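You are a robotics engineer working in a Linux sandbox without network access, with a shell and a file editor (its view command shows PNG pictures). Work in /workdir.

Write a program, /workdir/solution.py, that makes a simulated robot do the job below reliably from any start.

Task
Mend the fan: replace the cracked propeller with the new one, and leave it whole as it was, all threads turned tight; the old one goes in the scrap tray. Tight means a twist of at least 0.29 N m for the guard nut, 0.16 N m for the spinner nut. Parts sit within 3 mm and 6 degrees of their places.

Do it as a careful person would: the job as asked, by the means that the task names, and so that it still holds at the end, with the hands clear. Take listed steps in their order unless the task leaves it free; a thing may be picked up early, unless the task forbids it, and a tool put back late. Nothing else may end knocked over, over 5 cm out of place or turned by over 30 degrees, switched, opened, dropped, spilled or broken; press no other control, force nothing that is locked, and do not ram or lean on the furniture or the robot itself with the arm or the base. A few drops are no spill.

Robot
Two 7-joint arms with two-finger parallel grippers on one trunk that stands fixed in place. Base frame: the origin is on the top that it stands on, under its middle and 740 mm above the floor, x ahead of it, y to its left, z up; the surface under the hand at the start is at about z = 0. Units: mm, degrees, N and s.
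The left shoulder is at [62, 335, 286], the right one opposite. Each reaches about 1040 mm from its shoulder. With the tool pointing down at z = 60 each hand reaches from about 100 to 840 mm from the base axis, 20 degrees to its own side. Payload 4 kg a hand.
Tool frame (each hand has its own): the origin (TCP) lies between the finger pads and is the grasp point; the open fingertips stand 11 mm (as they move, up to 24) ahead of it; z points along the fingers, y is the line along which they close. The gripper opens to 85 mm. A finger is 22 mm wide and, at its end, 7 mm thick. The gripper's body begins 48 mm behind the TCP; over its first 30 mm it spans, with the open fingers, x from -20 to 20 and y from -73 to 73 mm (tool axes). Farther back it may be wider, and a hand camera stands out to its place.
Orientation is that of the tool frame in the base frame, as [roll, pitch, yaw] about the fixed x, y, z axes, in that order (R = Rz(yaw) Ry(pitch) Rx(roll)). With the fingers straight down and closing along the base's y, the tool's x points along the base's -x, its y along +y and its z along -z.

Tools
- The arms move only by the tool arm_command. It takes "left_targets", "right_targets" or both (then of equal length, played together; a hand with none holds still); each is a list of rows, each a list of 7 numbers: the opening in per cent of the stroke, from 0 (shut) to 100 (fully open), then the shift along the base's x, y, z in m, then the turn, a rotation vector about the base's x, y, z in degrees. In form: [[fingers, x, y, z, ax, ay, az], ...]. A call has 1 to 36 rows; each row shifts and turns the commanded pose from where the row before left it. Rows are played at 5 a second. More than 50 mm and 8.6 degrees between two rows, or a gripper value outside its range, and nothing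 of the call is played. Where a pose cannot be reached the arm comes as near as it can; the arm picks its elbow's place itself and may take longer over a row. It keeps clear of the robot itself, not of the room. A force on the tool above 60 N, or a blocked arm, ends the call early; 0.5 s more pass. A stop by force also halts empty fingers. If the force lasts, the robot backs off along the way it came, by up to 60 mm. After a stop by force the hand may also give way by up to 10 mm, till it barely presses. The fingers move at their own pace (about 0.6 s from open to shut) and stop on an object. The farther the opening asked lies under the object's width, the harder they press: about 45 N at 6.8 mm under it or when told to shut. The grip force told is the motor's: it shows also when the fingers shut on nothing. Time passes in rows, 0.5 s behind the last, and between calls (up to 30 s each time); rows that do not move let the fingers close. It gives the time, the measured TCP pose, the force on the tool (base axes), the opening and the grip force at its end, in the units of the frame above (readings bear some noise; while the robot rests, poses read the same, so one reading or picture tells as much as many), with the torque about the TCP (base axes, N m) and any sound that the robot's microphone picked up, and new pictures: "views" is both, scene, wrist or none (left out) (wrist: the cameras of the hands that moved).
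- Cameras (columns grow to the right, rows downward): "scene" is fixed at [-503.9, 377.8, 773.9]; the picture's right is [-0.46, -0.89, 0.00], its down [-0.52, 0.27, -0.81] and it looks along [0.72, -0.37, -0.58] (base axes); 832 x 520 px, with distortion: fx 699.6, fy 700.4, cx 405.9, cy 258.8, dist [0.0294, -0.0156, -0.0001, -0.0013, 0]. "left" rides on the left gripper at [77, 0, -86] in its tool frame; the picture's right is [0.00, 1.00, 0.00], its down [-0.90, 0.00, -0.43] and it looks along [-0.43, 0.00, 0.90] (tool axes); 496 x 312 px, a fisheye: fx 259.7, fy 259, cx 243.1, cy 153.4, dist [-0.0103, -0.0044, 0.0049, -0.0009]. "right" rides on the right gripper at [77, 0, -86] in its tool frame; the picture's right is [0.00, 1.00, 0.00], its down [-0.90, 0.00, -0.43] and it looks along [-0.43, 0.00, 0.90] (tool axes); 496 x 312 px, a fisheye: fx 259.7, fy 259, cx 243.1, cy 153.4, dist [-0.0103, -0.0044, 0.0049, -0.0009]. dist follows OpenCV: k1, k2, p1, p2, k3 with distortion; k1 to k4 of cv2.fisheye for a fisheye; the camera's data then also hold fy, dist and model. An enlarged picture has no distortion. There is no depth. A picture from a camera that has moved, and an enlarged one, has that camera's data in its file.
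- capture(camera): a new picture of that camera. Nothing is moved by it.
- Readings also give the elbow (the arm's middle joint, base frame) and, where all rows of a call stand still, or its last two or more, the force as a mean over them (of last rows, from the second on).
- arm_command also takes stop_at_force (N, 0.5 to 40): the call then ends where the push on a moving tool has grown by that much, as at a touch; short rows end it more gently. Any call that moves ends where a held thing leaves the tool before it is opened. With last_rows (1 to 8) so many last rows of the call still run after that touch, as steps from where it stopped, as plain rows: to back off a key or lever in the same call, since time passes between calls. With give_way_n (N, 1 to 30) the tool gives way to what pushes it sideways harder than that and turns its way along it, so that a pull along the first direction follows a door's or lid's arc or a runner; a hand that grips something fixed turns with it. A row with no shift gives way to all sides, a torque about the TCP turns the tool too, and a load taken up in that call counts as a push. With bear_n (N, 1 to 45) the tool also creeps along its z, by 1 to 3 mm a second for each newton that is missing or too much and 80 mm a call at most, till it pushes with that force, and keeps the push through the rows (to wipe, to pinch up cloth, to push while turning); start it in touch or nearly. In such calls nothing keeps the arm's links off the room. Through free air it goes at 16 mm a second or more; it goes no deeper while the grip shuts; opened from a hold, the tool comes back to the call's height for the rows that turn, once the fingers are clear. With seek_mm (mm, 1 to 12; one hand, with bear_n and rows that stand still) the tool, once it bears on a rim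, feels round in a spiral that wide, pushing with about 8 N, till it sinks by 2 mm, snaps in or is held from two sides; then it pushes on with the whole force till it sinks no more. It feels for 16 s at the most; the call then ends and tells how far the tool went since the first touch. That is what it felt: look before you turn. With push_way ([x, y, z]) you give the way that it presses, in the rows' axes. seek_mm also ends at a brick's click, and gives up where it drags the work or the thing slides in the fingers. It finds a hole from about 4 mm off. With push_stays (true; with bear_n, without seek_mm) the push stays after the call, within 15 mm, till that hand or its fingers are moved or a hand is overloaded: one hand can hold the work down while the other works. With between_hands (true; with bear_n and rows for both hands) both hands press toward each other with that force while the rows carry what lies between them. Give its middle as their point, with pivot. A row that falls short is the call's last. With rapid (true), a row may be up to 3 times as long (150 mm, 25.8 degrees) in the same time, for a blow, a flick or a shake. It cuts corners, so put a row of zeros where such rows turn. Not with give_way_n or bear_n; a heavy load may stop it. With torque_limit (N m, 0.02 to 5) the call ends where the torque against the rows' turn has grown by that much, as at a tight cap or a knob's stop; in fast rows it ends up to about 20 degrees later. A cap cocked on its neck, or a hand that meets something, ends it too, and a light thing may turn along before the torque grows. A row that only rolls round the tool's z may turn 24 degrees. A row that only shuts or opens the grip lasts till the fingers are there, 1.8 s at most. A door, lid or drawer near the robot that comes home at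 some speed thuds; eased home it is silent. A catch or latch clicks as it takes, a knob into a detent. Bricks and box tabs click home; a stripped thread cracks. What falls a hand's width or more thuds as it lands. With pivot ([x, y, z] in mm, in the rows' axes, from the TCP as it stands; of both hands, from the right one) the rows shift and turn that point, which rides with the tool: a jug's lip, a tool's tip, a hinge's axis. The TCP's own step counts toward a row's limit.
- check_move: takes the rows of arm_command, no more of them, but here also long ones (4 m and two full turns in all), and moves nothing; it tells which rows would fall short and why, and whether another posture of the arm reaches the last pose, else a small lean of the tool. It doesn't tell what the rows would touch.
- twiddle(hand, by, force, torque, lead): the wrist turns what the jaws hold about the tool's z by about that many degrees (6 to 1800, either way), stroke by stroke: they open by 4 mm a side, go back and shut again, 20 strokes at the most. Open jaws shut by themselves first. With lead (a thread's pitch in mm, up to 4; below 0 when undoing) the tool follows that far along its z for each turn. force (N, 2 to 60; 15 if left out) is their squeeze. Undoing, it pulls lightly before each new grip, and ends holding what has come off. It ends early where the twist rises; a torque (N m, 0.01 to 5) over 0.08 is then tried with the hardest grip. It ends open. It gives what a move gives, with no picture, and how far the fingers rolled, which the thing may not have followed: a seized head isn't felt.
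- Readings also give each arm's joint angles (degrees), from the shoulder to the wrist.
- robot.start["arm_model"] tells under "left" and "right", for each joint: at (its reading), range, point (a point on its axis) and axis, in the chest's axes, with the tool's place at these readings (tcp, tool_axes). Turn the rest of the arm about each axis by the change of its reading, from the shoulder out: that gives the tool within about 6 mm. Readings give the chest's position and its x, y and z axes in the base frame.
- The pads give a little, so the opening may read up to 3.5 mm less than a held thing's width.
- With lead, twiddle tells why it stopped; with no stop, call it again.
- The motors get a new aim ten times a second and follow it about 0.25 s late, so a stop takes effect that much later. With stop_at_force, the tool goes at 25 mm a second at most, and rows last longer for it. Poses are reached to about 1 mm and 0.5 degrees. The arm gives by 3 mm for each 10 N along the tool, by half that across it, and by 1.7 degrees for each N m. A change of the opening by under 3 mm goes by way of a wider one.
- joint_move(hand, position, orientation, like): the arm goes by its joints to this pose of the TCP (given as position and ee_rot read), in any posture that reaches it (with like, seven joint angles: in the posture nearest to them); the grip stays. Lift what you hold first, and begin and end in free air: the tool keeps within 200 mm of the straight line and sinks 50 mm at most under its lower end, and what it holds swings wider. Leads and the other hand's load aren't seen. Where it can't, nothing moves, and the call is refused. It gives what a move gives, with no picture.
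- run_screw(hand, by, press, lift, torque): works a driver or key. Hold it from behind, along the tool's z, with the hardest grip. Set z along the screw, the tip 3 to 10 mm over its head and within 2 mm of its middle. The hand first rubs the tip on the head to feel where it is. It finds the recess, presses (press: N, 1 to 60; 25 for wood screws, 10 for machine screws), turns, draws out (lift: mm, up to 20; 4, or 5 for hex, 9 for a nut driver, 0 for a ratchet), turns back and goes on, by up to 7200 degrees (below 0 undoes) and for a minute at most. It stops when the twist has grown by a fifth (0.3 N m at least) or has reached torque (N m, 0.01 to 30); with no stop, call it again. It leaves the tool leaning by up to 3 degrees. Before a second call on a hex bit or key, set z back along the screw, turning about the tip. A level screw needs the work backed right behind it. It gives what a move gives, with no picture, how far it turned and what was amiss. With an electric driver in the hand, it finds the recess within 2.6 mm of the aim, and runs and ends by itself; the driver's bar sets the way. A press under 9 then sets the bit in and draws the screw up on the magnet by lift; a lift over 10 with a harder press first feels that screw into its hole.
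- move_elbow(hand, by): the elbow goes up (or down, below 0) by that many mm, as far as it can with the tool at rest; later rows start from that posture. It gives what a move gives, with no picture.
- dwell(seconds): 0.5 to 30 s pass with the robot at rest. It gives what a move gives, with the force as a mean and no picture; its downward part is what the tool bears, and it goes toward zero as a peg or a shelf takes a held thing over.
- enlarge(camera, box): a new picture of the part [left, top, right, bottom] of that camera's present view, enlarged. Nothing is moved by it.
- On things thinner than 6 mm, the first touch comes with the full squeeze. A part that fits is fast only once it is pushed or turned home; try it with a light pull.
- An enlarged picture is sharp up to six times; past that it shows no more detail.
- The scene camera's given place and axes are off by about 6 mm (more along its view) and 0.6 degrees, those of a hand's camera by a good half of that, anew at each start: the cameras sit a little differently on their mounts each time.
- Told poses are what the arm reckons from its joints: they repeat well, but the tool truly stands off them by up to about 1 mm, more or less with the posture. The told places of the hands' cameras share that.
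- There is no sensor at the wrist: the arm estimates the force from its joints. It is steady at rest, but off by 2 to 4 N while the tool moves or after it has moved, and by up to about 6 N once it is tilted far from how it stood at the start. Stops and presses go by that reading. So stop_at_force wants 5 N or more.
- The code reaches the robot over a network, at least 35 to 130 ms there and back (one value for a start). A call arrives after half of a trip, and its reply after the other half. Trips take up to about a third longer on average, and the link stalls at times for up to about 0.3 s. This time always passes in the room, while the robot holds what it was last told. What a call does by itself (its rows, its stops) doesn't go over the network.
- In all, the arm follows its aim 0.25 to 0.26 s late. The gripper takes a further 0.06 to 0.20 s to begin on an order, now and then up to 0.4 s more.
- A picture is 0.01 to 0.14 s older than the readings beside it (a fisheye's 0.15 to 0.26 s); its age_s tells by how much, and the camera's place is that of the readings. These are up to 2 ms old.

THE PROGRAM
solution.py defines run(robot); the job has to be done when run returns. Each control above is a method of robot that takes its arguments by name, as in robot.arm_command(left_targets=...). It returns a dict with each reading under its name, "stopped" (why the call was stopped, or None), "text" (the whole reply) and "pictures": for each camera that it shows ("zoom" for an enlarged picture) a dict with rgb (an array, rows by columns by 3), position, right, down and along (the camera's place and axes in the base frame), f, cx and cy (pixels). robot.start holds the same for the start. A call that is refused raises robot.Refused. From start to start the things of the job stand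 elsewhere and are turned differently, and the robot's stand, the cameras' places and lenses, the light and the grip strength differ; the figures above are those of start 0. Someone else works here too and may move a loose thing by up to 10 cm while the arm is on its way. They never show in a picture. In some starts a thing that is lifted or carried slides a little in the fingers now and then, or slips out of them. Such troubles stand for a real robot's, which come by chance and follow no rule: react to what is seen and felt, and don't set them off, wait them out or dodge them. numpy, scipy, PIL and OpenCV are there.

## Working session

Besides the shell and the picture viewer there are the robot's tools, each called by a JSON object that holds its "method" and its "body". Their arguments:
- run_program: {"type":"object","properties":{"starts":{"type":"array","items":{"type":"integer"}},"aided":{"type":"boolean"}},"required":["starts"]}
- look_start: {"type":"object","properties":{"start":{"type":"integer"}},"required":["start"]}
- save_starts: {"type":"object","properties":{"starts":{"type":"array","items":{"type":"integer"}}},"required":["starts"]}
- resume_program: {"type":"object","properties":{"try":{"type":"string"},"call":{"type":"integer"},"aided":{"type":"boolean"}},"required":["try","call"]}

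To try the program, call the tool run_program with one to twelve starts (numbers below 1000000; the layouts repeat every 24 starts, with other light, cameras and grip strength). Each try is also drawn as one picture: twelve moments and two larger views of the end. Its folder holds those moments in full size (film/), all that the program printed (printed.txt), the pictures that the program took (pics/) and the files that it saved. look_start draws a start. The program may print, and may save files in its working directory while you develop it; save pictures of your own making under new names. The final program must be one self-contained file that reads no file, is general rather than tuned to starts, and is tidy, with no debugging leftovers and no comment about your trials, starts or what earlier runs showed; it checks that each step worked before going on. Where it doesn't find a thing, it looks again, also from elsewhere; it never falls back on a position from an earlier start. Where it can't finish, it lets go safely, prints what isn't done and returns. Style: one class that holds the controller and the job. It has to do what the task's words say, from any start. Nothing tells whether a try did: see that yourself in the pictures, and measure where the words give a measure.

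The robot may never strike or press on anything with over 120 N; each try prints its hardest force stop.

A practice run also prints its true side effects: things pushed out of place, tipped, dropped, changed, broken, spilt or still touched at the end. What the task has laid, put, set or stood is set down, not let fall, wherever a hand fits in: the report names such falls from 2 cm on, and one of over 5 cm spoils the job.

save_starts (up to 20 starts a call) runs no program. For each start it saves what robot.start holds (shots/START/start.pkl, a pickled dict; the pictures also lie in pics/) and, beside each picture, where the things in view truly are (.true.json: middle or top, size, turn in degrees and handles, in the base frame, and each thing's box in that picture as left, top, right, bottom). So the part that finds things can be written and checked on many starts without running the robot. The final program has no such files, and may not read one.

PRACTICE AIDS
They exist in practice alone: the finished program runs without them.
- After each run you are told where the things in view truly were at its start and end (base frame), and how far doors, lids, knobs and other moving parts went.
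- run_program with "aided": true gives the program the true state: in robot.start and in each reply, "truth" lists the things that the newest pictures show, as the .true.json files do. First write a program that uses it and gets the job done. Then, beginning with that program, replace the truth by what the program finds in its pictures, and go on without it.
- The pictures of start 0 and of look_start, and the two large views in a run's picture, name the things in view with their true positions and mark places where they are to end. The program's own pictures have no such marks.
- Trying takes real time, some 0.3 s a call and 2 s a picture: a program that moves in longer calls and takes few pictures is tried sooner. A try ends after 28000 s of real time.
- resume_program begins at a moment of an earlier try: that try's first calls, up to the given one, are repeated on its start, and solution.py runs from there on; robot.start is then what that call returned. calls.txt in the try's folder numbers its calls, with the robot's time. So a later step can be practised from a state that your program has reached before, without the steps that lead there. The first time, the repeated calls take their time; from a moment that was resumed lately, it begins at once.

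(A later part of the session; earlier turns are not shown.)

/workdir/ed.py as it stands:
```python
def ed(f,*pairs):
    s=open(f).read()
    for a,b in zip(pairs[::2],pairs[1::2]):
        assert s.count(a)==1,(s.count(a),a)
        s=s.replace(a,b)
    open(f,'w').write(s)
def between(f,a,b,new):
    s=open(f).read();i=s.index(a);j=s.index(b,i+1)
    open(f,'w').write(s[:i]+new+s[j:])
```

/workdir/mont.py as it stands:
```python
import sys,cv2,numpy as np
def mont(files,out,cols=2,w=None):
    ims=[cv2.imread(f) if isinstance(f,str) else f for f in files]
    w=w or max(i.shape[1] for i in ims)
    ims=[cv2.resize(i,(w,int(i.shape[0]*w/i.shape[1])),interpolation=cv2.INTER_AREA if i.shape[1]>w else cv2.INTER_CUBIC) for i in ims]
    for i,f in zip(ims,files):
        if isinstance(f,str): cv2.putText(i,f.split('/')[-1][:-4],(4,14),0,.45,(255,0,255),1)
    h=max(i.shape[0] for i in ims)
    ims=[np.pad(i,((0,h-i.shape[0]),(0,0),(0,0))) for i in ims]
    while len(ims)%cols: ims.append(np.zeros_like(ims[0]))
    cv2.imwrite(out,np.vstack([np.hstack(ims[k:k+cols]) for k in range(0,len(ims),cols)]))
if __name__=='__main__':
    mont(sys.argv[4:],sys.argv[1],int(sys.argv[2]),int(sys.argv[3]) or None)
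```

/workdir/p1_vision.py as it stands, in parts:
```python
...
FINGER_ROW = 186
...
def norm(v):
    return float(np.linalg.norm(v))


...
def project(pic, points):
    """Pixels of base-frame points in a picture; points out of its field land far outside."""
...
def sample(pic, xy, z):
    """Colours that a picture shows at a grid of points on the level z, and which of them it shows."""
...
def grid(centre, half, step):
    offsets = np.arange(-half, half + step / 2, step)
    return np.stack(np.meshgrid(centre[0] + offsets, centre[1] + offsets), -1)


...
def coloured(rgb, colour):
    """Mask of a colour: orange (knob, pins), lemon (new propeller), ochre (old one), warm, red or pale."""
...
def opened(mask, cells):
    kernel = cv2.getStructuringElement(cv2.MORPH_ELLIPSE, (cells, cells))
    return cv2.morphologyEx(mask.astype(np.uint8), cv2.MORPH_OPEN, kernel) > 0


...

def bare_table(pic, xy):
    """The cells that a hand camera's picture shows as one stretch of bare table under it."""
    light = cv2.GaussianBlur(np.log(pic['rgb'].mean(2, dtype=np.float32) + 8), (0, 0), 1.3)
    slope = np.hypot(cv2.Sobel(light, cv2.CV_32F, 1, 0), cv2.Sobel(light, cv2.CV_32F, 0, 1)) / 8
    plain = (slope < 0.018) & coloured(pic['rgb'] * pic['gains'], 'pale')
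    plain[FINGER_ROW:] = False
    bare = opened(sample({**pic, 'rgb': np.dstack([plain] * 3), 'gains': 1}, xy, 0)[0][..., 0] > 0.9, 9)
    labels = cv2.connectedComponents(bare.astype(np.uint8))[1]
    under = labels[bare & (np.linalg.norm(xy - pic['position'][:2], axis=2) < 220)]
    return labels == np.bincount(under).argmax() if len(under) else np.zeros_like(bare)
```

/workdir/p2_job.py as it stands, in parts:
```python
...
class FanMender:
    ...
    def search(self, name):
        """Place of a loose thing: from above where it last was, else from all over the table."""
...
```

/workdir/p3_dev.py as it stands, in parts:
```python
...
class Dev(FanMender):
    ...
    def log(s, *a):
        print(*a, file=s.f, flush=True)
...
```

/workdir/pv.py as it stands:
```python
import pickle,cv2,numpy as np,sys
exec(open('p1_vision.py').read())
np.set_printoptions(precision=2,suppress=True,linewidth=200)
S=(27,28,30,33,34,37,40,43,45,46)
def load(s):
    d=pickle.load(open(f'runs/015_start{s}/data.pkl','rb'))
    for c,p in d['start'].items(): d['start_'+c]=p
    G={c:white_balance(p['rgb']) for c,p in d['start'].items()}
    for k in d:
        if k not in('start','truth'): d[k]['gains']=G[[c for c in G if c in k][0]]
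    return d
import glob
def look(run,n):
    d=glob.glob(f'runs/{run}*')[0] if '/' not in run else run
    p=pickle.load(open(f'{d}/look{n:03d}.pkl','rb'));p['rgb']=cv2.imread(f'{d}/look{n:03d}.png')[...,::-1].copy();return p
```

{"method": "run_program", "body": {"starts": [54,61,67,64,57,70,50,55], "aided": true}}

```text
start 54: the program ran to its end; ended at 347 s after 181 calls; force stops 0; side effects: none; picture: runs/022_start54/film.png
truly, at the start (base frame, mm): lower wire guard middle [160.0, -150.0, 90.0], turned -90.0 degrees; new propeller middle [51.0, -520.0, 13.0], turned 23.0 degrees; domed wire guard middle [160.0, -150.0, 137.0], turned -90.0 degrees; guard nut middle [160.0, -150.0, 79.0], turned -90.0 degrees; spinner nut middle [160.0, -150.0, 135.0], turned -90.0 degrees; rim pin middle [232.0, -222.0, 111.0], turned -90.0 degrees; rim pin middle [232.0, -78.0, 111.0], turned -90.0 degrees; rim pin middle [88.0, -78.0, 111.0], turned -90.0 degrees; rim pin middle [88.0, -222.0, 111.0], turned -90.0 degrees; cracked propeller middle [157.0, -155.0, 107.0], turned -90.0 degrees; scrap top [344.0, -422.0, 4.0], turned -63.0 degrees; leaflet middle [428.0, -18.0, 133.0], turned -102.0 degrees; scrap tray middle [344.0, -422.0, 15.0], turned -63.0 degrees
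truly, at the end (base frame, mm): lower wire guard middle [160.0, -150.0, 90.0], turned -90.0 degrees; new propeller middle [51.0, -520.0, 13.0], turned 23.0 degrees; domed wire guard middle [159.0, -147.0, 143.0], turned -98.0 degrees; guard nut middle [160.0, -150.0, 79.0], turned -90.0 degrees; spinner nut middle [160.0, -150.0, 135.0], turned -90.0 degrees; rim pin middle [531.0, -418.0, 8.0], turned -173.0 degrees; rim pin middle [526.0, -447.0, 8.0], turned 0.0 degrees; rim pin middle [362.0, -705.0, 8.0], turned -141.0 degrees; rim pin middle [365.0, -630.0, 8.0], turned 31.0 degrees; cracked propeller middle [157.0, -155.0, 107.0], turned -90.0 degrees; scrap top [344.0, -422.0, 4.0], turned -63.0 degrees; scrap tray middle [344.0, -422.0, 15.0], turned -63.0 degrees
lift the dome off: the dome slipped from the fingers
unscrew the spinner nut: the fingers met something above the spinner nut
unscrew the spinner nut: the fingers met something above the spinner nut
unscrew the spinner nut: the fingers met something above the spinner nut
unscrew the spinner nut: the fingers met something above the spinner nut
Not done: unscrew the spinner nut; take the washer off; put the cracked propeller in the tray; tighten the guard nut; fit the new propeller; fit the washer; screw the spinner nut on; fit the dome; push pin 1 in; push pin 2 in; push pin 3 in; push pin 4 in
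calls 181 pics 15 t 347.4

start 61: the program ran to its end; ended at 1189 s after 410 calls; force stops 0; side effects: none; picture: runs/022_start61/film.png
truly, at the start (base frame, mm): lower wire guard middle [160.0, -150.0, 90.0], turned -90.0 degrees; new propeller middle [-12.0, -175.0, 13.0], turned -122.0 degrees; domed wire guard middle [160.0, -150.0, 137.0], turned -90.0 degrees; guard nut middle [160.0, -150.0, 79.0], turned -90.0 degrees; spinner nut middle [160.0, -150.0, 135.0], turned -90.0 degrees; rim pin middle [232.0, -222.0, 111.0], turned -90.0 degrees; rim pin middle [232.0, -78.0, 111.0], turned -90.0 degrees; rim pin middle [88.0, -78.0, 111.0], turned -90.0 degrees; rim pin middle [88.0, -222.0, 111.0], turned -90.0 degrees; cracked propeller middle [157.0, -155.0, 107.0], turned -90.0 degrees; scrap top [238.0, -338.0, 4.0], turned -82.0 degrees; leaflet middle [455.0, 185.0, 133.0], turned -101.0 degrees
truly, at the end (base frame, mm): lower wire guard middle [160.0, -150.0, 90.0], turned -90.0 degrees; new propeller middle [159.0, -156.0, 107.0], turned -72.0 degrees; domed wire guard middle [160.0, -150.0, 137.0], turned -90.0 degrees; guard nut middle [160.0, -150.0, 79.0], turned -100.0 degrees; spinner nut middle [160.0, -150.0, 135.0], turned -122.0 degrees; rim pin middle [438.0, -195.0, 8.0], turned -70.0 degrees; rim pin middle [362.0, -533.0, 8.0], turned -153.0 degrees; rim pin middle [491.0, -299.0, 8.0], turned -86.0 degrees; rim pin middle [483.0, -413.0, 8.0], turned 79.0 degrees; cracked propeller middle [233.0, -337.0, 17.0], turned -154.0 degrees; scrap top [238.0, -338.0, 4.0], turned -82.0 degrees; leaflet middle [455.0, 185.0, 133.0], turned -101.0 degrees; scrap tray middle [238.0, -338.0, 15.0], turned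 -82.0 degrees
push pin 1 in: pin 1 does not show in the fingers
push pin 1 in: pin 1 does not show in the fingers
push pin 1 in: pin 1 does not show in the fingers
push pin 1 in: pin 1 does not show in the fingers
Not done: push pin 1 in; push pin 2 in; push pin 3 in; push pin 4 in
calls 410 pics 36 t 1189.2

start 67: the program ran to its end; ended at 981 s after 325 calls; force stops 0; side effects: none; picture: runs/022_start67/film.png
truly, at the start (base frame, mm): lower wire guard middle [160.0, -150.0, 90.0], turned -90.0 degrees; new propeller middle [138.0, -557.0, 13.0], turned -80.0 degrees; domed wire guard middle [160.0, -150.0, 137.0], turned -90.0 degrees; guard nut middle [160.0, -150.0, 79.0], turned -90.0 degrees; spinner nut middle [160.0, -150.0, 135.0], turned -90.0 degrees; rim pin middle [232.0, -222.0, 111.0], turned -90.0 degrees; rim pin middle [232.0, -78.0, 111.0], turned -90.0 degrees; rim pin middle [88.0, -78.0, 111.0], turned -90.0 degrees; rim pin middle [88.0, -222.0, 111.0], turned -90.0 degrees; cracked propeller middle [157.0, -155.0, 107.0], turned -90.0 degrees; scrap top [241.0, -321.0, 4.0], turned -70.0 degrees; leaflet middle [399.0, 194.0, 133.0], turned -90.0 degrees
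truly, at the end (base frame, mm): lower wire guard middle [160.0, -150.0, 90.0], turned -90.0 degrees; new propeller middle [166.0, -151.0, 107.0], turned 20.0 degrees; domed wire guard middle [160.0, -150.0, 137.0], turned -90.0 degrees; guard nut middle [160.0, -150.0, 79.0], turned -100.0 degrees; spinner nut middle [160.0, -150.0, 135.0], turned -92.0 degrees; rim pin middle [407.0, -163.0, 8.0], turned -65.0 degrees; rim pin middle [219.0, -385.0, 10.0], turned -33.0 degrees; rim pin middle [473.0, -236.0, 8.0], turned -77.0 degrees; rim pin middle [340.0, -540.0, 8.0], turned 52.0 degrees; cracked propeller middle [236.0, -321.0, 17.0], turned -154.0 degrees; scrap top [241.0, -321.0, 4.0], turned -70.0 degrees; leaflet middle [399.0, 194.0, 133.0], turned -90.0 degrees
pull pin 1: the pin 1 slipped from the fingers
push pin 1 in: the right hand cannot reach pin 1
push pin 1 in: the right hand cannot reach pin 1
push pin 1 in: the right hand cannot reach pin 1
push pin 1 in: the right hand cannot reach pin 1
Not done: push pin 1 in; push pin 2 in; push pin 3 in; push pin 4 in
calls 325 pics 29 t 980.9

start 64: the program ran to its end; ended at 527 s after 173 calls; force stops 2, the hardest at 61 N; side effects: fa washer is still touched; picture: runs/022_start64/film.png
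truly, at the start (base frame, mm): lower wire guard middle [160.0, 150.0, 90.0], turned -90.0 degrees; new propeller middle [-9.0, -162.0, 13.0], turned -137.0 degrees; domed wire guard middle [160.0, 150.0, 137.0], turned -90.0 degrees; guard nut middle [160.0, 150.0, 79.0], turned -90.0 degrees; spinner nut middle [160.0, 150.0, 135.0], turned -90.0 degrees; rim pin middle [232.0, 78.0, 111.0], turned -90.0 degrees; rim pin middle [232.0, 222.0, 111.0], turned -90.0 degrees; rim pin middle [88.0, 222.0, 111.0], turned -90.0 degrees; rim pin middle [88.0, 78.0, 111.0], turned -90.0 degrees; cracked propeller middle [157.0, 145.0, 107.0], turned -90.0 degrees; scrap top [217.0, -98.0, 4.0], turned -94.0 degrees; leaflet middle [454.0, 375.0, 133.0], turned -103.0 degrees; scrap tray middle [217.0, -98.0, 15.0], turned -94.0 degrees
truly, at the end (base frame, mm): lower wire guard middle [160.0, 150.0, 90.0], turned -90.0 degrees; new propeller middle [-9.0, -162.0, 13.0], turned -137.0 degrees; thrust washer middle [327.0, -611.0, 296.0], turned 123.0 degrees; domed wire guard middle [328.0, -380.0, 33.0], turned -178.0 degrees; guard nut middle [160.0, 150.0, 79.0], turned -90.0 degrees; spinner nut middle [450.0, -119.0, 9.0], turned 50.0 degrees; rim pin middle [270.0, 661.0, 8.0], turned -33.0 degrees; rim pin middle [118.0, 603.0, 8.0], turned -12.0 degrees; rim pin middle [244.0, 70.0, 14.0], turned -141.0 degrees; rim pin middle [229.0, 557.0, 8.0], turned -36.0 degrees; cracked propeller middle [157.0, 145.0, 107.0], turned -90.0 degrees; scrap top [217.0, -98.0, 4.0], turned -94.0 degrees; leaflet middle [454.0, 375.0, 133.0], turned -103.0 degrees; torch middle [530.0, -350.0, 22.0], turned -65.0 degrees
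pull pin 1: the pin 1 slipped from the fingers
take the washer off: the right arm did not get through
, Rot.from_euler('z', share * spin, degrees=True) * facing
    ~~~~~~~~~~~^^^^^^^^^^^^^^^^^^^^^^^^^^^^^^^^^^^^^^^^^^^^^^^^^^^^^^^^^^^^^^^^^^^^^^^^^^^^^^^
                        * Rot.from_rotvec(share * rest, degrees=True))
                        ^^^^^^^^^^^^^^^^^^^^^^^^^^^^^^^^^^^^^^^^^^^^^^
                       for share in [*np.arange(1, count + 1) / count, 1]])
                       ^^^^^^^^^^^^^^^^^^^^^^^^^^^^^^^^^^^^^^^^^^^^^^^^^^^^
  File "solution.py", line 461, in follow
    raise RuntimeError(f'the {hand} arm did not get through')
RuntimeError: the right arm did not get through

calls 173 pics 17 t 527.1

start 57: the program ran to its end; ended at 1147 s after 416 calls; force stops 0; side effects: none; picture: runs/022_start57/film.png
truly, at the start (base frame, mm): lower wire guard middle [160.0, -50.0, 90.0], turned -90.0 degrees; new propeller middle [-17.0, -164.0, 13.0], turned 5.0 degrees; thrust washer middle [160.0, -50.0, 123.0], turned -90.0 degrees; domed wire guard middle [160.0, -50.0, 137.0], turned -90.0 degrees; guard nut middle [160.0, -50.0, 79.0], turned -90.0 degrees; spinner nut middle [160.0, -50.0, 135.0], turned -90.0 degrees; rim pin middle [232.0, -122.0, 111.0], turned -90.0 degrees; rim pin middle [232.0, 22.0, 111.0], turned -90.0 degrees; rim pin middle [88.0, 22.0, 111.0], turned -90.0 degrees; rim pin middle [88.0, -122.0, 111.0], turned -90.0 degrees; cracked propeller middle [157.0, -55.0, 107.0], turned -90.0 degrees; scrap top [308.0, -333.0, 4.0], turned -118.0 degrees; torch middle [530.0, -550.0, 22.0], turned -65.0 degrees; leaflet middle [475.0, 63.0, 133.0], turned -99.0 degrees
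truly, at the end (base frame, mm): lower wire guard middle [160.0, -50.0, 90.0], turned -90.0 degrees; new propeller middle [165.0, -48.0, 107.0], turned 43.0 degrees; thrust washer middle [160.0, -50.0, 123.0], turned -89.0 degrees; domed wire guard middle [160.0, -50.0, 137.0], turned -90.0 degrees; guard nut middle [160.0, -50.0, 79.0], turned -100.0 degrees; spinner nut middle [160.0, -50.0, 135.0], turned -91.0 degrees; rim pin middle [338.0, -526.0, 8.0], turned -126.0 degrees; rim pin middle [377.0, -630.0, 8.0], turned 109.0 degrees; rim pin middle [346.0, -594.0, 8.0], turned -133.0 degrees; rim pin middle [514.0, -321.0, 8.0], turned -16.0 degrees; cracked propeller middle [304.0, -333.0, 17.0], turned -160.0 degrees; scrap top [308.0, -333.0, 4.0], turned -118.0 degrees; scrap tray middle [308.0, -333.0, 15.0], turned -118.0 degrees
pull pin 3: pin 3 is not in sight
pull pin 3: pin 3 is not in sight
pull pin 3: pin 3 is not in sight
push pin 1 in: pin 1 does not show in the fingers
push pin 1 in: pin 1 does not show in the fingers
push pin 1 in: pin 1 does not show in the fingers
push pin 1 in: pin 1 does not show in the fingers
Not done: push pin 1 in; push pin 2 in; push pin 3 in; push pin 4 in
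calls 416 pics 40 t 1147.1

start 70: the program ran to its end; ended at 310 s after 157 calls; force stops 2, the hardest at 67 N; side effects: fa front is still touched; picture: runs/022_start70/film.png
truly, at the start (base frame, mm): lower wire guard middle [160.0, 150.0, 90.0], turned -90.0 degrees; new propeller middle [83.0, -177.0, 13.0], turned 106.0 degrees; thrust washer middle [160.0, 150.0, 123.0], turned -90.0 degrees; domed wire guard middle [160.0, 150.0, 137.0], turned -90.0 degrees; guard nut middle [160.0, 150.0, 79.0], turned -90.0 degrees; spinner nut middle [160.0, 150.0, 135.0], turned -90.0 degrees; rim pin middle [232.0, 78.0, 111.0], turned -90.0 degrees; rim pin middle [232.0, 222.0, 111.0], turned -90.0 degrees; rim pin middle [88.0, 222.0, 111.0], turned -90.0 degrees; rim pin middle [88.0, 78.0, 111.0], turned -90.0 degrees; cracked propeller middle [157.0, 145.0, 107.0], turned -90.0 degrees; scrap top [313.0, -155.0, 4.0], turned -105.0 degrees; scrap tray middle [313.0, -155.0, 15.0], turned -105.0 degrees; leaflet middle [393.0, 248.0, 133.0], turned -82.0 degrees
truly, at the end (base frame, mm): lower wire guard middle [160.0, 150.0, 90.0], turned -90.0 degrees; new propeller middle [83.0, -177.0, 13.0], turned 106.0 degrees; domed wire guard middle [221.0, -586.0, 319.0], turned 145.0 degrees; guard nut middle [160.0, 150.0, 79.0], turned -90.0 degrees; spinner nut middle [160.0, 150.0, 135.0], turned -90.0 degrees; rim pin middle [87.0, 609.0, 8.0], turned -6.0 degrees; rim pin middle [191.0, 575.0, 8.0], turned -28.0 degrees; rim pin middle [283.0, 645.0, 8.0], turned 145.0 degrees; rim pin middle [175.0, 688.0, 8.0], turned -18.0 degrees; cracked propeller middle [157.0, 145.0, 107.0], turned -90.0 degrees; scrap top [313.0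, -155.0, 4.0], turned -105.0 degrees; leaflet middle [393.0, 248.0, 133.0], turned -82.0 degrees
lift the dome off: the right arm did not get through
, Rot.from_euler('z', share * spin, degrees=True) * facing
    ~~~~~~~~~~~^^^^^^^^^^^^^^^^^^^^^^^^^^^^^^^^^^^^^^^^^^^^^^^^^^^^^^^^^^^^^^^^^^^^^^^^^^^^^^^
                        * Rot.from_rotvec(share * rest, degrees=True))
                        ^^^^^^^^^^^^^^^^^^^^^^^^^^^^^^^^^^^^^^^^^^^^^^
                       for share in [*np.arange(1, count + 1) / count, 1]])
                       ^^^^^^^^^^^^^^^^^^^^^^^^^^^^^^^^^^^^^^^^^^^^^^^^^^^^
  File "solution.py", line 461, in follow
    raise RuntimeError(f'the {hand} arm did not get through')
RuntimeError: the right arm did not get through

calls 157 pics 15 t 310.2

start 50: the program ran to its end; ended at 1194 s after 424 calls; force stops 0; side effects: none; picture: runs/022_start50/film.png
truly, at the start (base frame, mm): lower wire guard middle [160.0, 50.0, 90.0], turned -90.0 degrees; new propeller middle [18.0, -166.0, 13.0], turned -14.0 degrees; thrust washer middle [160.0, 50.0, 123.0], turned -90.0 degrees; domed wire guard middle [160.0, 50.0, 137.0], turned -90.0 degrees; guard nut middle [160.0, 50.0, 79.0], turned -90.0 degrees; spinner nut middle [160.0, 50.0, 135.0], turned -90.0 degrees; rim pin middle [232.0, -22.0, 111.0], turned -90.0 degrees; rim pin middle [232.0, 122.0, 111.0], turned -90.0 degrees; rim pin middle [88.0, 122.0, 111.0], turned -90.0 degrees; rim pin middle [88.0, -22.0, 111.0], turned -90.0 degrees; cracked propeller middle [157.0, 45.0, 107.0], turned -90.0 degrees; scrap top [244.0, -281.0, 4.0], turned -66.0 degrees; torch middle [530.0, -450.0, 22.0], turned -65.0 degrees; leaflet middle [438.0, 297.0, 133.0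], turned -82.0 degrees; scrap tray middle [244.0, -281.0, 15.0], turned -66.0 degrees
truly, at the end (base frame, mm): lower wire guard middle [160.0, 50.0, 90.0], turned -90.0 degrees; new propeller middle [164.0, 47.0, 107.0], turned -10.0 degrees; domed wire guard middle [160.0, 50.0, 137.0], turned -90.0 degrees; guard nut middle [160.0, 50.0, 79.0], turned -106.0 degrees; rim pin middle [172.0, 636.0, 8.0], turned -63.0 degrees; rim pin middle [232.0, 122.0, 111.0], turned -90.0 degrees; rim pin middle [88.0, 122.0, 114.0], turned -91.0 degrees; rim pin middle [88.0, -22.0, 115.0], turned -90.0 degrees; cracked propeller middle [237.0, -281.0, 17.0], turned -150.0 degrees; scrap top [244.0, -281.0, 4.0], turned -66.0 degrees; scrap tray middle [244.0, -281.0, 15.0], turned -66.0 degrees; leaflet middle [438.0, 297.0, 133.0], turned -82.0 degrees
push pin 3 in: pin 3 is not home
.attempt(*steps[0]):
                    ~~~~~~~~~~~~^^^^^^^^^^^
  File "solution.py", line 1170, in attempt
    return super().attempt(title, logged)
           ~~~~~~~~~~~~~~~^^^^^^^^^^^^^^^
  File "solution.py", line 1098, in attempt
    step()
    ~~~~^^
  File "solution.py", line 1167, in logged
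    try: step()
         ~~~~^^
  File "solution.py", line 938, in push_pin
    self.pick_up_pin(helper, name)
    ~~~~~~~~~~~~~~~~^^^^^^^^^^^^^^
  File "solution.py", line 905, in pick_up_pin
    tip, head = self.where[name], self.turn.get(name)
                ~~~~~~~~~~^^^^^^
KeyError: 'pin 3'

calls 424 pics 38 t 1194.0

start 55: the program ran to its end; ended at 1043 s after 328 calls; force stops 0; side effects: fa front is still touched; picture: runs/022_start55/film.png
truly, at the start (base frame, mm): lower wire guard middle [160.0, -150.0, 90.0], turned -90.0 degrees; new propeller middle [46.0, -524.0, 13.0], turned 136.0 degrees; domed wire guard middle [160.0, -150.0, 137.0], turned -90.0 degrees; guard nut middle [160.0, -150.0, 79.0], turned -90.0 degrees; spinner nut middle [160.0, -150.0, 135.0], turned -90.0 degrees; rim pin middle [232.0, -222.0, 111.0], turned -90.0 degrees; rim pin middle [232.0, -78.0, 111.0], turned -90.0 degrees; rim pin middle [88.0, -78.0, 111.0], turned -90.0 degrees; rim pin middle [88.0, -222.0, 111.0], turned -90.0 degrees; cracked propeller middle [157.0, -155.0, 107.0], turned -90.0 degrees; scrap top [261.0, -354.0, 4.0], turned -93.0 degrees; leaflet middle [472.0, 61.0, 133.0], turned -78.0 degrees
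truly, at the end (base frame, mm): lower wire guard middle [160.0, -150.0, 90.0], turned -90.0 degrees; new propeller middle [159.0, -155.0, 107.0], turned -70.0 degrees; domed wire guard middle [322.0, 404.0, 53.0], turned 1.0 degrees; guard nut middle [160.0, -150.0, 79.0], turned -97.0 degrees; spinner nut middle [160.0, -150.0, 135.0], turned -90.0 degrees; rim pin middle [364.0, -711.0, 8.0], turned -141.0 degrees; rim pin middle [354.0, -549.0, 6.0], turned -136.0 degrees; rim pin middle [489.0, -402.0, 8.0], turned -100.0 degrees; rim pin middle [478.0, -309.0, 8.0], turned 93.0 degrees; cracked propeller middle [258.0, -352.0, 17.0], turned -163.0 degrees; scrap top [261.0, -354.0, 4.0], turned -93.0 degrees; leaflet middle [472.0, 61.0, 133.0], turned -78.0 degrees; scrap tray middle [261.0, -354.0, 15.0], turned -93.0 degrees
lift the dome off: the dome slipped from the fingers
fit the washer: the fingers did not shut on the washer
", line 1185, in run
    d.run()
    ~~~~~^^
  File "solution.py", line 1112, in run
    while steps and self.attempt(*steps[0]):
                    ~~~~~~~~~~~~^^^^^^^^^^^
  File "solution.py", line 1170, in attempt
    return super().attempt(title, logged)
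           ~~~~~~~~~~~~~~~^^^^^^^^^^^^^^^
  File "solution.py", line 1098, in attempt
    step()
    ~~~~^^
  File "solution.py", line 1167, in logged
    try: step()
         ~~~~^^
  File "solution.py", line 1069, in fit_dome
    lugs = self.turn['dome'] + wrap(lugs - self.turn['dome'], 90)
           ~~~~~~~~~^^^^^^^^
KeyError: 'dome'

calls 328 pics 28 t 1042.4
```

```bash
cd /workdir; cat > ctx.sh <<'E'
#!/bin/bash
# ctx.sh run regex before after
grep -v '^      \*' runs/$1*/log.txt | grep -m${5:-1} -B$3 -A$4 -E "$2" | sed -E 's/(logged|_run_code)>//g; s/arm_com //; s/STOP stopped in row ([0-9]+) \([a-z]+ hand\): the force on the tool changed by as much as was asked[^[]*/TOUCH\1 /; s/stop_at_force/saf/; s/, /,/g; s/[a-z_]+>[a-z_]+>([a-z_]+>[a-z_]+)/\1/; s/ q \[[^]]*\]//' | cut -c1-${W:-230}
E
chmod +x ctx.sh; for s in 54 55 67 64; do echo "--- $s"; W=290 ./ctx.sh 022_start$s 'slipped' 6 0; grep -h -o 'STOP.*left.*' runs/022_start$s/log.txt | grep -v 'changed by' | head -1; done; grep -h -i -E 'left the|slip' runs/022_start54/calls.txt | head -3 | cut -c1-400
```

```text
--- 54
148 t=302.0 l settle>move  p [159.7,-149.7,201.5] r [180.0,-0.3,-78.4] F [0.9,-1.2,1.2] w 62.3  
149 t=303.8 l lower>move {'saf': 6} p [159.8,-149.6,178.6] r [180.0,-0.3,-78.4] F [1.9,-1.5,0.9] w 62.3  
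150 t=305.1 l close_on>grip  p [159.4,-149.7,178.8] r [180.0,-0.3,-78.4] F [1.1,-1.5,1.0] w 41.2  
   load dome [-0.34 -0.   75.1 ] foot [ 159.65 -149.71  103.7 ]
151 t=307.3 l take_off_dome>lift>move  p [159.9,-149.6,208.9] r [179.9,-0.3,-78.4] F [0.8,-2.2,-0.1] w 41.2  
152 t=309.4 l rise>move  p [159.6,-149.6,365.4] r [179.9,-0.3,-78.4] F [-0.2,-0.9,0.1] w 0.0 STOP stopped in row 5 (left hand): the held thing left the tool; the commanded pose is now the measured one 
!!!!! the dome slipped from the fingers
STOP stopped in row 5 (left hand): the held thing left the tool; the commanded pose is now the measured one 
--- 55
154 t=316.0 l take_off_dome>lift>move  p [160.5,-149.6,208.9] r [-180.0,0.0,-78.4] F [-0.3,0.3,-1.2] w 41.0  
155 t=317.7 l rise>move  p [160.2,-149.5,367.0] r [-180.0,0.0,-78.4] F [-0.4,-0.3,-0.7] w 41.0  
156 t=324.4 l fly>swing  p [320.1,404.8,367.3] r [179.9,0.2,16.1] F [-0.3,0.5,-1.8] w 40.6  
157 t=326.6 l fly>move  p [320.5,405.0,122.2] r [179.9,0.1,16.0] F [0.2,0.6,-1.0] w 40.6  
158 t=327.7 l put_down>move  p [320.6,405.1,122.2] r [179.9,0.2,16.0] F [0.2,0.1,-1.0] w 40.6  
159 t=330.1 l lower>move {'saf': 6} p [320.5,404.8,89.0] r [179.9,0.2,16.0] F [-0.6,0.1,1.5] w 0.0 TOUCH9 
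!!!!! the dome slipped from the fingers
STOP stopped in row 2 (left hand): it sank and bears again, or is held from two sides; the commanded pose is now the measured one ['the left tool went since the first touch: [0.3, 1.6, -15.2]']
--- 67
47 t=94.5 r close_on>grip  p [381.0,-13.8,361.2] r [-179.6,-45.0,89.3] F [1.6,0.2,-0.2] w 5.6  
   load pin 1 [ 3.42 -0.   25.57] foot [380.09   6.71 345.55]
48 t=95.9 l pull_pin>let_go>grip  p [380.0,29.2,380.0] r [134.9,0.2,-0.2] F [-1.1,-3.7,0.2] w 27.9  
49 t=97.3 l pull_pin>let_go>move  p [379.9,61.3,412.0] r [134.9,0.1,-0.1] F [-0.3,-1.8,-0.4] w 27.9  
50 t=99.9 l rest>swing  p [339.7,330.8,431.0] r [179.8,-0.2,0.1] F [0.0,-1.2,0.5] w 27.9  
51 t=104.7 r fly>swing  p [466.9,-350.4,321.8] r [-179.8,0.1,-3.1] F [-2.0,1.5,-0.6] w 0.0 STOP stopped in row 19 (right hand): the held thing left the tool; the commanded pose is now the measured one ['heard: thud']
!!!!! the pin 1 slipped from the fingers
STOP stopped in row 19 (right hand): the held thing left the tool; the commanded pose is now the measured one ['heard: thud']
--- 64
37 t=66.5 r lower>move {'saf': 6} p [91.5,218.0,138.2] r [180.0,12.0,-44.9] F [1.1,-0.1,-0.3] w 28.5  
38 t=67.9 r close_on>grip  p [91.7,218.2,138.3] r [-179.9,12.0,-45.4] F [0.9,-0.2,0.0] w 15.5  
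   load pin 1 [ 4.26  0.   41.32] foot [ 88.35 221.1   97.  ]
39 t=69.8 r pull_pin>lift>move  p [91.3,218.3,164.2] r [-180.0,12.0,-45.4] F [-0.3,0.3,-0.2] w 15.5  ['heard: pop']
40 t=71.5 r rise>move  p [91.3,218.3,333.4] r [-180.0,12.0,-45.4] F [0.1,-0.6,-1.5] w 15.2  
41 t=75.1 r pull_pin>fly>swing  p [380.8,-26.8,380.9] r [-135.1,8.0,7.3] F [0.6,-1.5,0.5] w 0.0 STOP stopped in row 14 (right hand): the held thing left the tool; the commanded pose is now the measured one ['heard: thud']
!!!!! the pin 1 slipped from the fingers
STOP stopped in row 14 (right hand): the held thing left the tool; the commanded pose is now the measured one ['heard: thud']
```

```bash
cd /workdir && for s in 54 55 67 64; do echo "--- $s"; grep -A40 'slipped' runs/022_start$s/log.txt | grep '^      \*' | head -2 | cut -c1-420; done; grep -h 'dome' runs/022_start55/log.txt | grep -o 'domed w[^|]*' | uniq; echo; W=200 ./ctx.sh 022_start55 'did not shut' 9 14;  grep -o 'thrust[^|]*' runs/022_start55/log.txt | uniq; for s in 54 55 67 64 61 57 50 70; do echo $s $(grep -o 'new pro \[[^|]*' runs/022_start$s/log.txt | uniq) $(grep -o 'scrap t \[[^|]*' runs/022_start$s/log.txt | sort -u); done
```

```text
--- 54
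--- 55
      * new pro [46, -524, 13] 136 t0 | domed w [322, 404, 32] 1 t0 | spinner [205, 105, 9] -79 t0 | rim pin [364, -711, 8] -141 t90 | rim pin [354, -549, 6] -136 t70 | rim pin [489, -402, 8] -100 t90 | rim pin [478, -309, 8] 93 t90 | cracked [157, -155, 107] -90 t0 | scrap t [261, -354, 15] -93 t0
--- 67
      * new pro [138, -557, 13] -80 t0 | domed w [160, -150, 137] -90 t0 | spinner [160, -150, 135] -90 t0 | rim pin [232, -222, 111] -90 t0 | rim pin [219, -385, 10] -33 t70 | rim pin [88, -78, 111] -90 t0 | rim pin [88, -222, 111] -90 t0 | cracked [157, -155, 107] -90 t0 | scrap t [241, -321, 15] -70 t0
      * new pro [138, -557, 13] -80 t0 | domed w [160, -150, 137] -90 t0 | spinner [160, -150, 135] -90 t0 | rim pin [232, -222, 111] -90 t0 | rim pin [219, -385, 10] -33 t70 | rim pin [473, -236, 8] -77 t90 | rim pin [88, -222, 111] -90 t0 | cracked [157, -155, 107] -90 t0 | scrap t [241, -321, 15] -70 t0
--- 64
      * new pro [-9, -162, 13] -137 t0 | domed w [160, 150, 137] -90 t0 | spinner [160, 150, 135] -90 t0 | rim pin [232, 78, 111] -90 t0 | rim pin [232, 222, 111] -90 t0 | rim pin [244, 70, 14] -141 t180 | rim pin [88, 78, 111] -90 t0 | cracked [157, 145, 107] -90 t0 | scrap t [217, -98, 15] -94 t0
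      * new pro [-9, -162, 13] -137 t0 | domed w [160, 150, 137] -90 t0 | spinner [160, 150, 135] -90 t0 | rim pin [232, 78, 111] -90 t0 | rim pin [232, 222, 111] -90 t0 | rim pin [244, 70, 14] -141 t180 | rim pin [229, 557, 8] -36 t90 | cracked [157, 145, 107] -90 t0 | scrap t [217, -98, 15] -94 t0
domed w [160, -150, 137] -90 t0 
domed w [322, 404, 32] 1 t0 
domed w [322, 404, 53] 1 t0 

252 t=722.3 r rest>swing  p [302.3,-470.7,429.3] r [180.0,0.1,-30.3] F [-1.7,-0.3,1.6] w 48.4  
253 t=725.0 l fly>swing  p [495.0,400.6,323.0] r [180.0,-0.1,69.1] F [-0.2,-0.1,0.3] w 35.9  
254 t=727.2 l fly>move  p [495.6,400.3,74.9] r [180.0,-0.1,69.0] F [0.6,0.5,0.2] w 35.9  
255 enlarge left look>look pic 22
256 t=728.5 l reach_for>move  p [495.0,399.7,39.2] r [180.0,-0.1,69.0] F [0.2,0.4,0.5] w 35.9  
257 t=729.9 l lower>move {'saf': 6} p [495.1,399.6,23.8] r [180.0,-0.1,69.0] F [-0.7,-0.4,0.9] w 35.9  
258 t=731.0 l settle>move  p [495.3,399.6,24.0] r [179.9,-0.2,69.0] F [-0.8,-0.4,0.8] w 35.9  
259 t=732.4 l close_on>grip  p [495.3,399.6,23.9] r [-179.8,0.3,69.0] F [-0.3,0.3,0.8] w 0.0  
260 t=733.9 l close_on>grip  p [495.3,399.6,23.8] r [-179.8,0.3,69.0] F [-0.9,0.3,0.5] w 35.9  
!!!!! the fingers did not shut on the washer
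261 t=736.4 l rise>move  p [495.0,399.6,324.1] r [179.8,0.1,69.0] F [-0.5,-0.3,-0.2] w 35.9  
262 t=737.4 l fly>swing  p [495.7,401.2,323.8] r [179.9,0.1,69.0] F [-1.2,-0.2,-0.4] w 35.9  
263 t=739.7 l fly>move  p [496.0,401.2,75.2] r [179.9,0.2,69.0] F [0.7,-0.7,0.5] w 35.9  
264 enlarge left look>look pic 23
265 t=742.1 l rise>move  p [496.1,400.8,324.2] r [180.0,0.1,69.1] F [0.1,0.8,0.1] w 85.0  
266 t=744.8 l fly>swing  p [496.4,400.9,340.7] r [-179.9,-5.8,9.0] F [-0.4,1.1,-0.9] w 85.0  
267 enlarge left look>look pic 24
268 t=747.8 l fly>swing  p [444.8,466.1,323.5] r [-179.9,0.2,-40.6] F [0.5,0.2,0.5] w 36.3  
269 t=750.0 l fly>move  p [445.4,466.1,75.3] r [-179.9,0.2,-40.6] F [0.8,0.6,0.0] w 36.7  
270 enlarge left look>look pic 25
271 t=751.3 l reach_for>move  p [442.7,469.9,39.0] r [-179.9,0.2,-40.5] F [0.4,0.6,0.3] w 36.3  
272 t=752.7 l lower>move {'saf': 6} p [443.0,469.9,24.3] r [-179.9,0.2,-40.6] F [-0.2,1.4,1.0] w 36.3  
273 t=754.2 l close_on>grip  p [443.0,469.9,24.5] r [-179.9,0.2,-40.5] F [-0.3,1.3,1.4] w 21.4  
   load washer [ 0.5  0.  24.5] foot [443.06 469.33  -0.  ]
thrust  [495, 400, 3] 58 t0 
thrust  [444, 467, 3] 39 t0 
54 new pro [51, -520, 13] 23 t0 scrap t [344, -422, 15] -63 t0
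55 new pro [46, -524, 13] 136 t0 new pro [159, -155, 107] -70 t0 scrap t [261, -354, 15] -93 t0
67 new pro [138, -557, 13] -80 t0 new pro [166, -151, 107] 20 t0 scrap t [241, -321, 15] -70 t0 scrap t [241, -321, 15] -70 t0
64 new pro [-9, -162, 13] -137 t0 scrap t [217, -98, 15] -94 t0 scrap t [217, -98, 15] -94 t0
61 new pro [-12, -175, 13] -122 t0 new pro [159, -156, 107] -72 t0 scrap t [238, -338, 15] -82 t0 scrap t [238, -338, 15] -82 t0
57 new pro [-17, -164, 13] 5 t0 new pro [165, -48, 107] 43 t0 scrap t [308, -333, 15] -118 t0
50 new pro [18, -166, 13] -14 t0 new pro [67, -122, 13] -13 t0 new pro [84, -108, 13] -13 t0 new pro [165, 47, 107] -10 t0 new pro [164, 47, 107] -10 t0 scrap t [244, -281, 15] -66 t0 scrap t [244, -281, 15] -66 t0
70 new pro [83, -177, 13] 106 t0 scrap t [313, -155, 15] -105 t0
```

```bash
cd /workdir && cat > t10.py <<'E'
from pv import *
from mont import mont
TABLE=grid((0,0),1000,5.0)
ims=[]
for run in ('022_start64','022_start70'):
    for n in (4,5):
        p=look(run,n); im=p['rgb'][...,::-1].copy(); m=bare_table(p,TABLE)
        uv=project(p,np.c_[TABLE[m],np.zeros(m.sum())]).astype(int)[::3]
        ims.append(im.copy())
        for u,v in uv: im[v,u]=(0,160,0)
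        ims.append(im)
mont(ims,'v/c.png',4,480)
E
python3 t10.py
```

```text
(no output)
```

View /workdir/v/c.png

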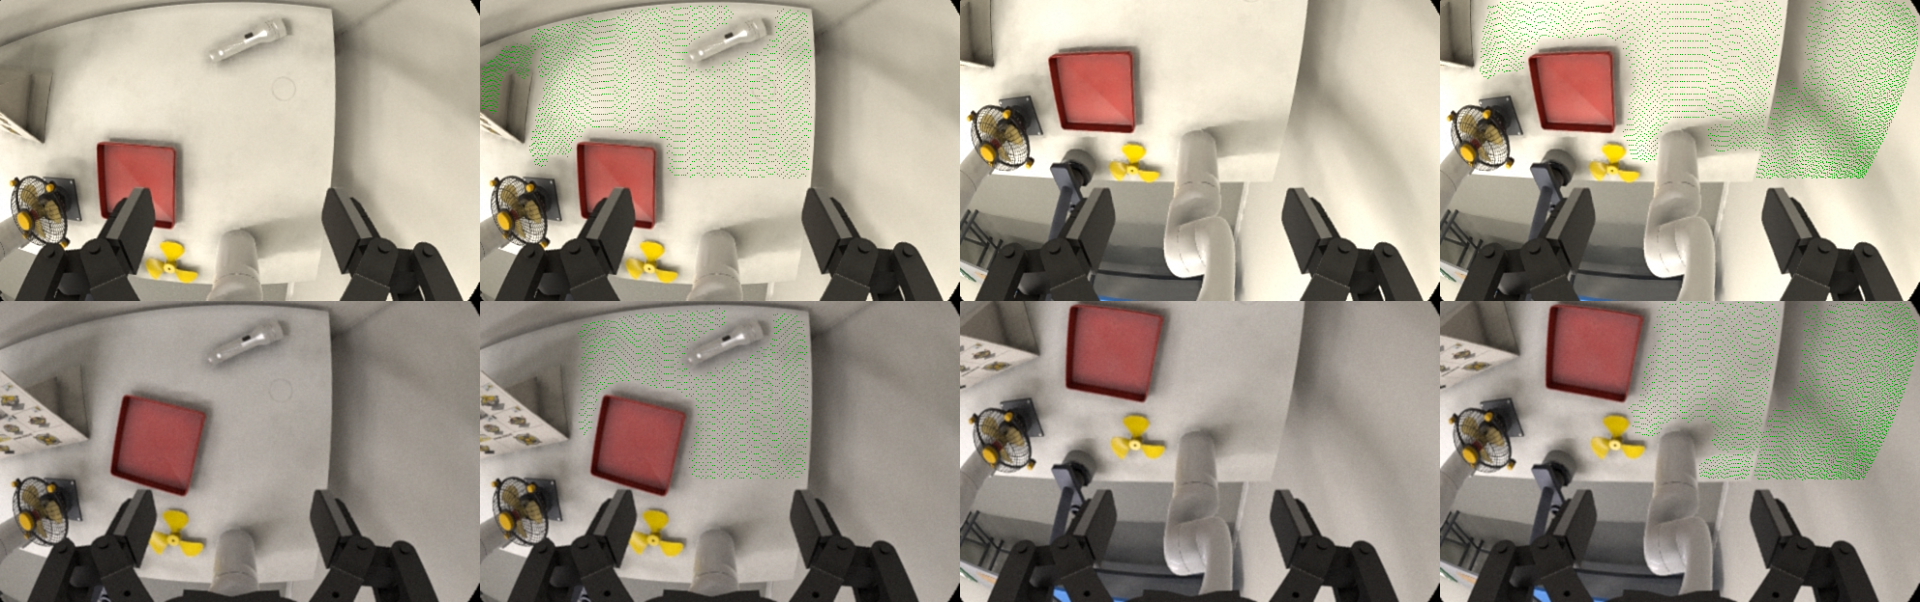

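```bash
cd /workdir && python3 - <<'E'
from ed import *
s=open('p1_vision.py').read(); i=s.index('def bare_table')
s=s[:i]+'''def bare_table(pic, xy):
    """The cells that a hand camera's picture shows as one stretch of bare table under it.

    The table's edge may fade against a wall, so thin straight lines are drawn on past their ends.
    """
    light = cv2.GaussianBlur(np.log(pic['rgb'].mean(2, dtype=np.float32) + 8), (0, 0), 1.3)
    slope = np.hypot(cv2.Sobel(light, cv2.CV_32F, 1, 0), cv2.Sobel(light, cv2.CV_32F, 0, 1)) / 8
    plain = (slope < 0.018) & coloured(pic['rgb'] * pic['gains'], 'pale')
    plain[FINGER_ROW:] = False
    bare = opened(sample({**pic, 'rgb': np.dstack([plain] * 3), 'gains': 1}, xy, 0)[0][..., 0] > 0.9, 9)
    thin = (~bare & ~opened(~bare, 11)).astype(np.uint8)
    lines = cv2.HoughLinesP(thin, 1, np.pi / 180, 25, minLineLength=25, maxLineGap=2)
    bare = bare.astype(np.uint8)
    for first, last in np.reshape([] if lines is None else lines, (-1, 2, 2)):
        more = np.round((last - first) * 50 / norm(last - first)).astype(int)
        cv2.line(bare, (first - more).tolist(), (last + more).tolist(), 0, 2)
    labels = cv2.connectedComponents(bare)[1]
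    under = labels[(bare > 0) & (np.linalg.norm(xy - pic['position'][:2], axis=2) < 220)]
    return labels == np.bincount(under).argmax() if len(under) else np.zeros(bare.shape, bool)
'''
open('p1_vision.py','w').write(s)
E
cat > t10.py <<'E'
from pv import *
from mont import mont
TABLE=grid((0,0),1000,5.0)
ims=[]
for d in sorted(glob.glob('runs/02[02]_*')):
    cnt=np.zeros(TABLE.shape[:2]); 
    for n in (2,3,4,5,6,9):
        cnt+=bare_table(look(d,n),TABLE)
    import re
    fan=[float(v) for v in re.search(r'fit \[.*?\] \[(.*?)\]',open(d+'/log.txt').read()).group(1).split()]
    im=np.dstack([(cnt>0)*120+cnt*25]*3).astype(np.uint8)
    P=lambda x,y:(int((x+1000)/5),int((y+1000)/5))
    cv2.circle(im,P(*fan),22,(0,0,255),1)
    for y in (330,-330,0): cv2.circle(im,P(60*(y!=0),y),10,(255,0,0),1)
    cv2.rectangle(im,P(-100,fan[1]-700),P(620,fan[1]+800),(0,255,0),1)
    im=np.ascontiguousarray(im[:,160:350].transpose(1,0,2)[::-1,::-1]); cv2.putText(im,d[-7:],(4,14),0,.45,(255,0,255),1); ims.append(im)
mont(ims,'v/c.png',4,440)
E
python3 t10.py
```

```text
(no output)
```

View /workdir/v/c.png

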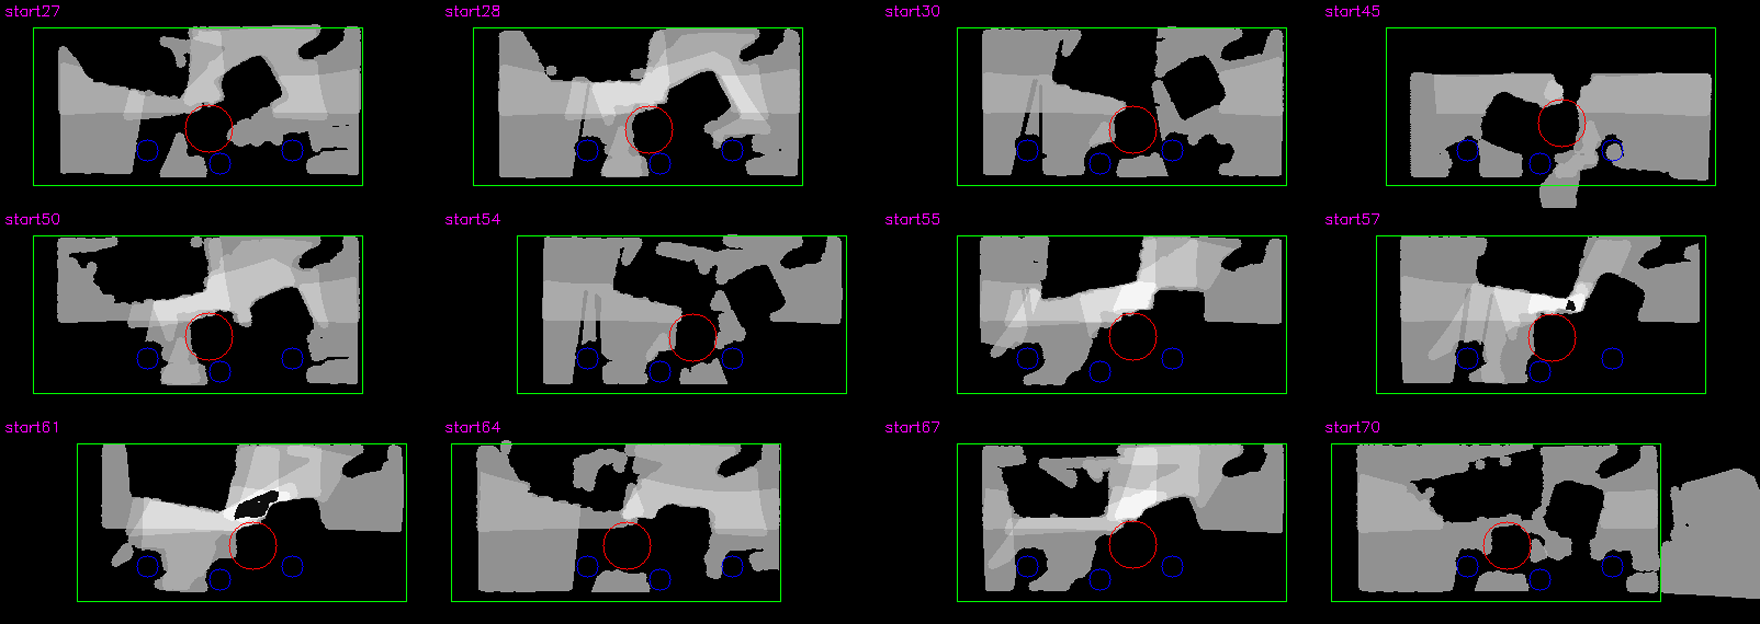

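```bash
cd /workdir && cat > t11.py <<'E'
from pv import *
from mont import mont
xy=grid((0,0),1000,5.0)
ims=[]
for d in ('runs/022_start70','runs/022_start64'):
  for n in (4,5):
    pic=look(d,n)
    light = cv2.GaussianBlur(np.log(pic['rgb'].mean(2, dtype=np.float32) + 8), (0, 0), 1.3)
    slope = np.hypot(cv2.Sobel(light, cv2.CV_32F, 1, 0), cv2.Sobel(light, cv2.CV_32F, 0, 1)) / 8
    plain = (slope < 0.018) & coloured(pic['rgb'] * pic['gains'], 'pale')
    plain[FINGER_ROW:] = False
    bare = opened(sample({**pic, 'rgb': np.dstack([plain] * 3), 'gains': 1}, xy, 0)[0][..., 0] > 0.9, 9)
    thin = (~bare & ~opened(~bare, 11)).astype(np.uint8)
    lines = cv2.HoughLinesP(thin, 1, np.pi / 180, 25, minLineLength=25, maxLineGap=2)
    im=np.dstack([bare*120]*3).astype(np.uint8); im[thin>0]=(255,0,0)
    for f,l in np.reshape([] if lines is None else lines,(-1,2,2)): cv2.line(im,f.tolist(),l.tolist(),(0,0,255),1)
    ims.append(np.ascontiguousarray(im[:260,160:350].transpose(1,0,2)[::-1,::-1]))
mont(ims,'v/c.png',4,440)
E
python3 t11.py
```

```text
(no output)
```

View /workdir/v/c.png

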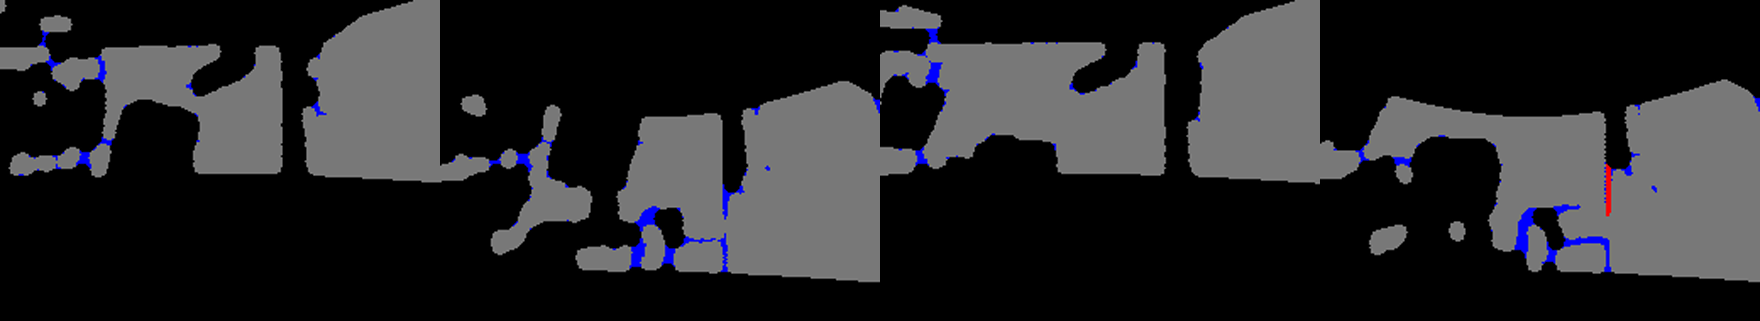

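```bash
cd /workdir && python3 - <<'E'
from ed import *
ed('p1_vision.py','''    thin = (~bare & ~opened(~bare, 11)).astype(np.uint8)
    lines = cv2.HoughLinesP(thin, 1, np.pi / 180, 25, minLineLength=25, maxLineGap=2)
    bare = bare.astype(np.uint8)
''','''    bare = bare.astype(np.uint8)
    outline = cv2.dilate(bare, np.ones((5, 5), np.uint8)) - bare
    lines = cv2.HoughLinesP(outline, 1, np.pi / 360, 44, minLineLength=48, maxLineGap=2)
''','so thin straight lines are drawn on past their ends','so long straight edges are drawn on past their ends')
ed('t10.py','(cnt>0)*120+cnt*25','(cnt>0)*120+cnt*20')
E
python3 t10.py
```

```text
(no output)
```

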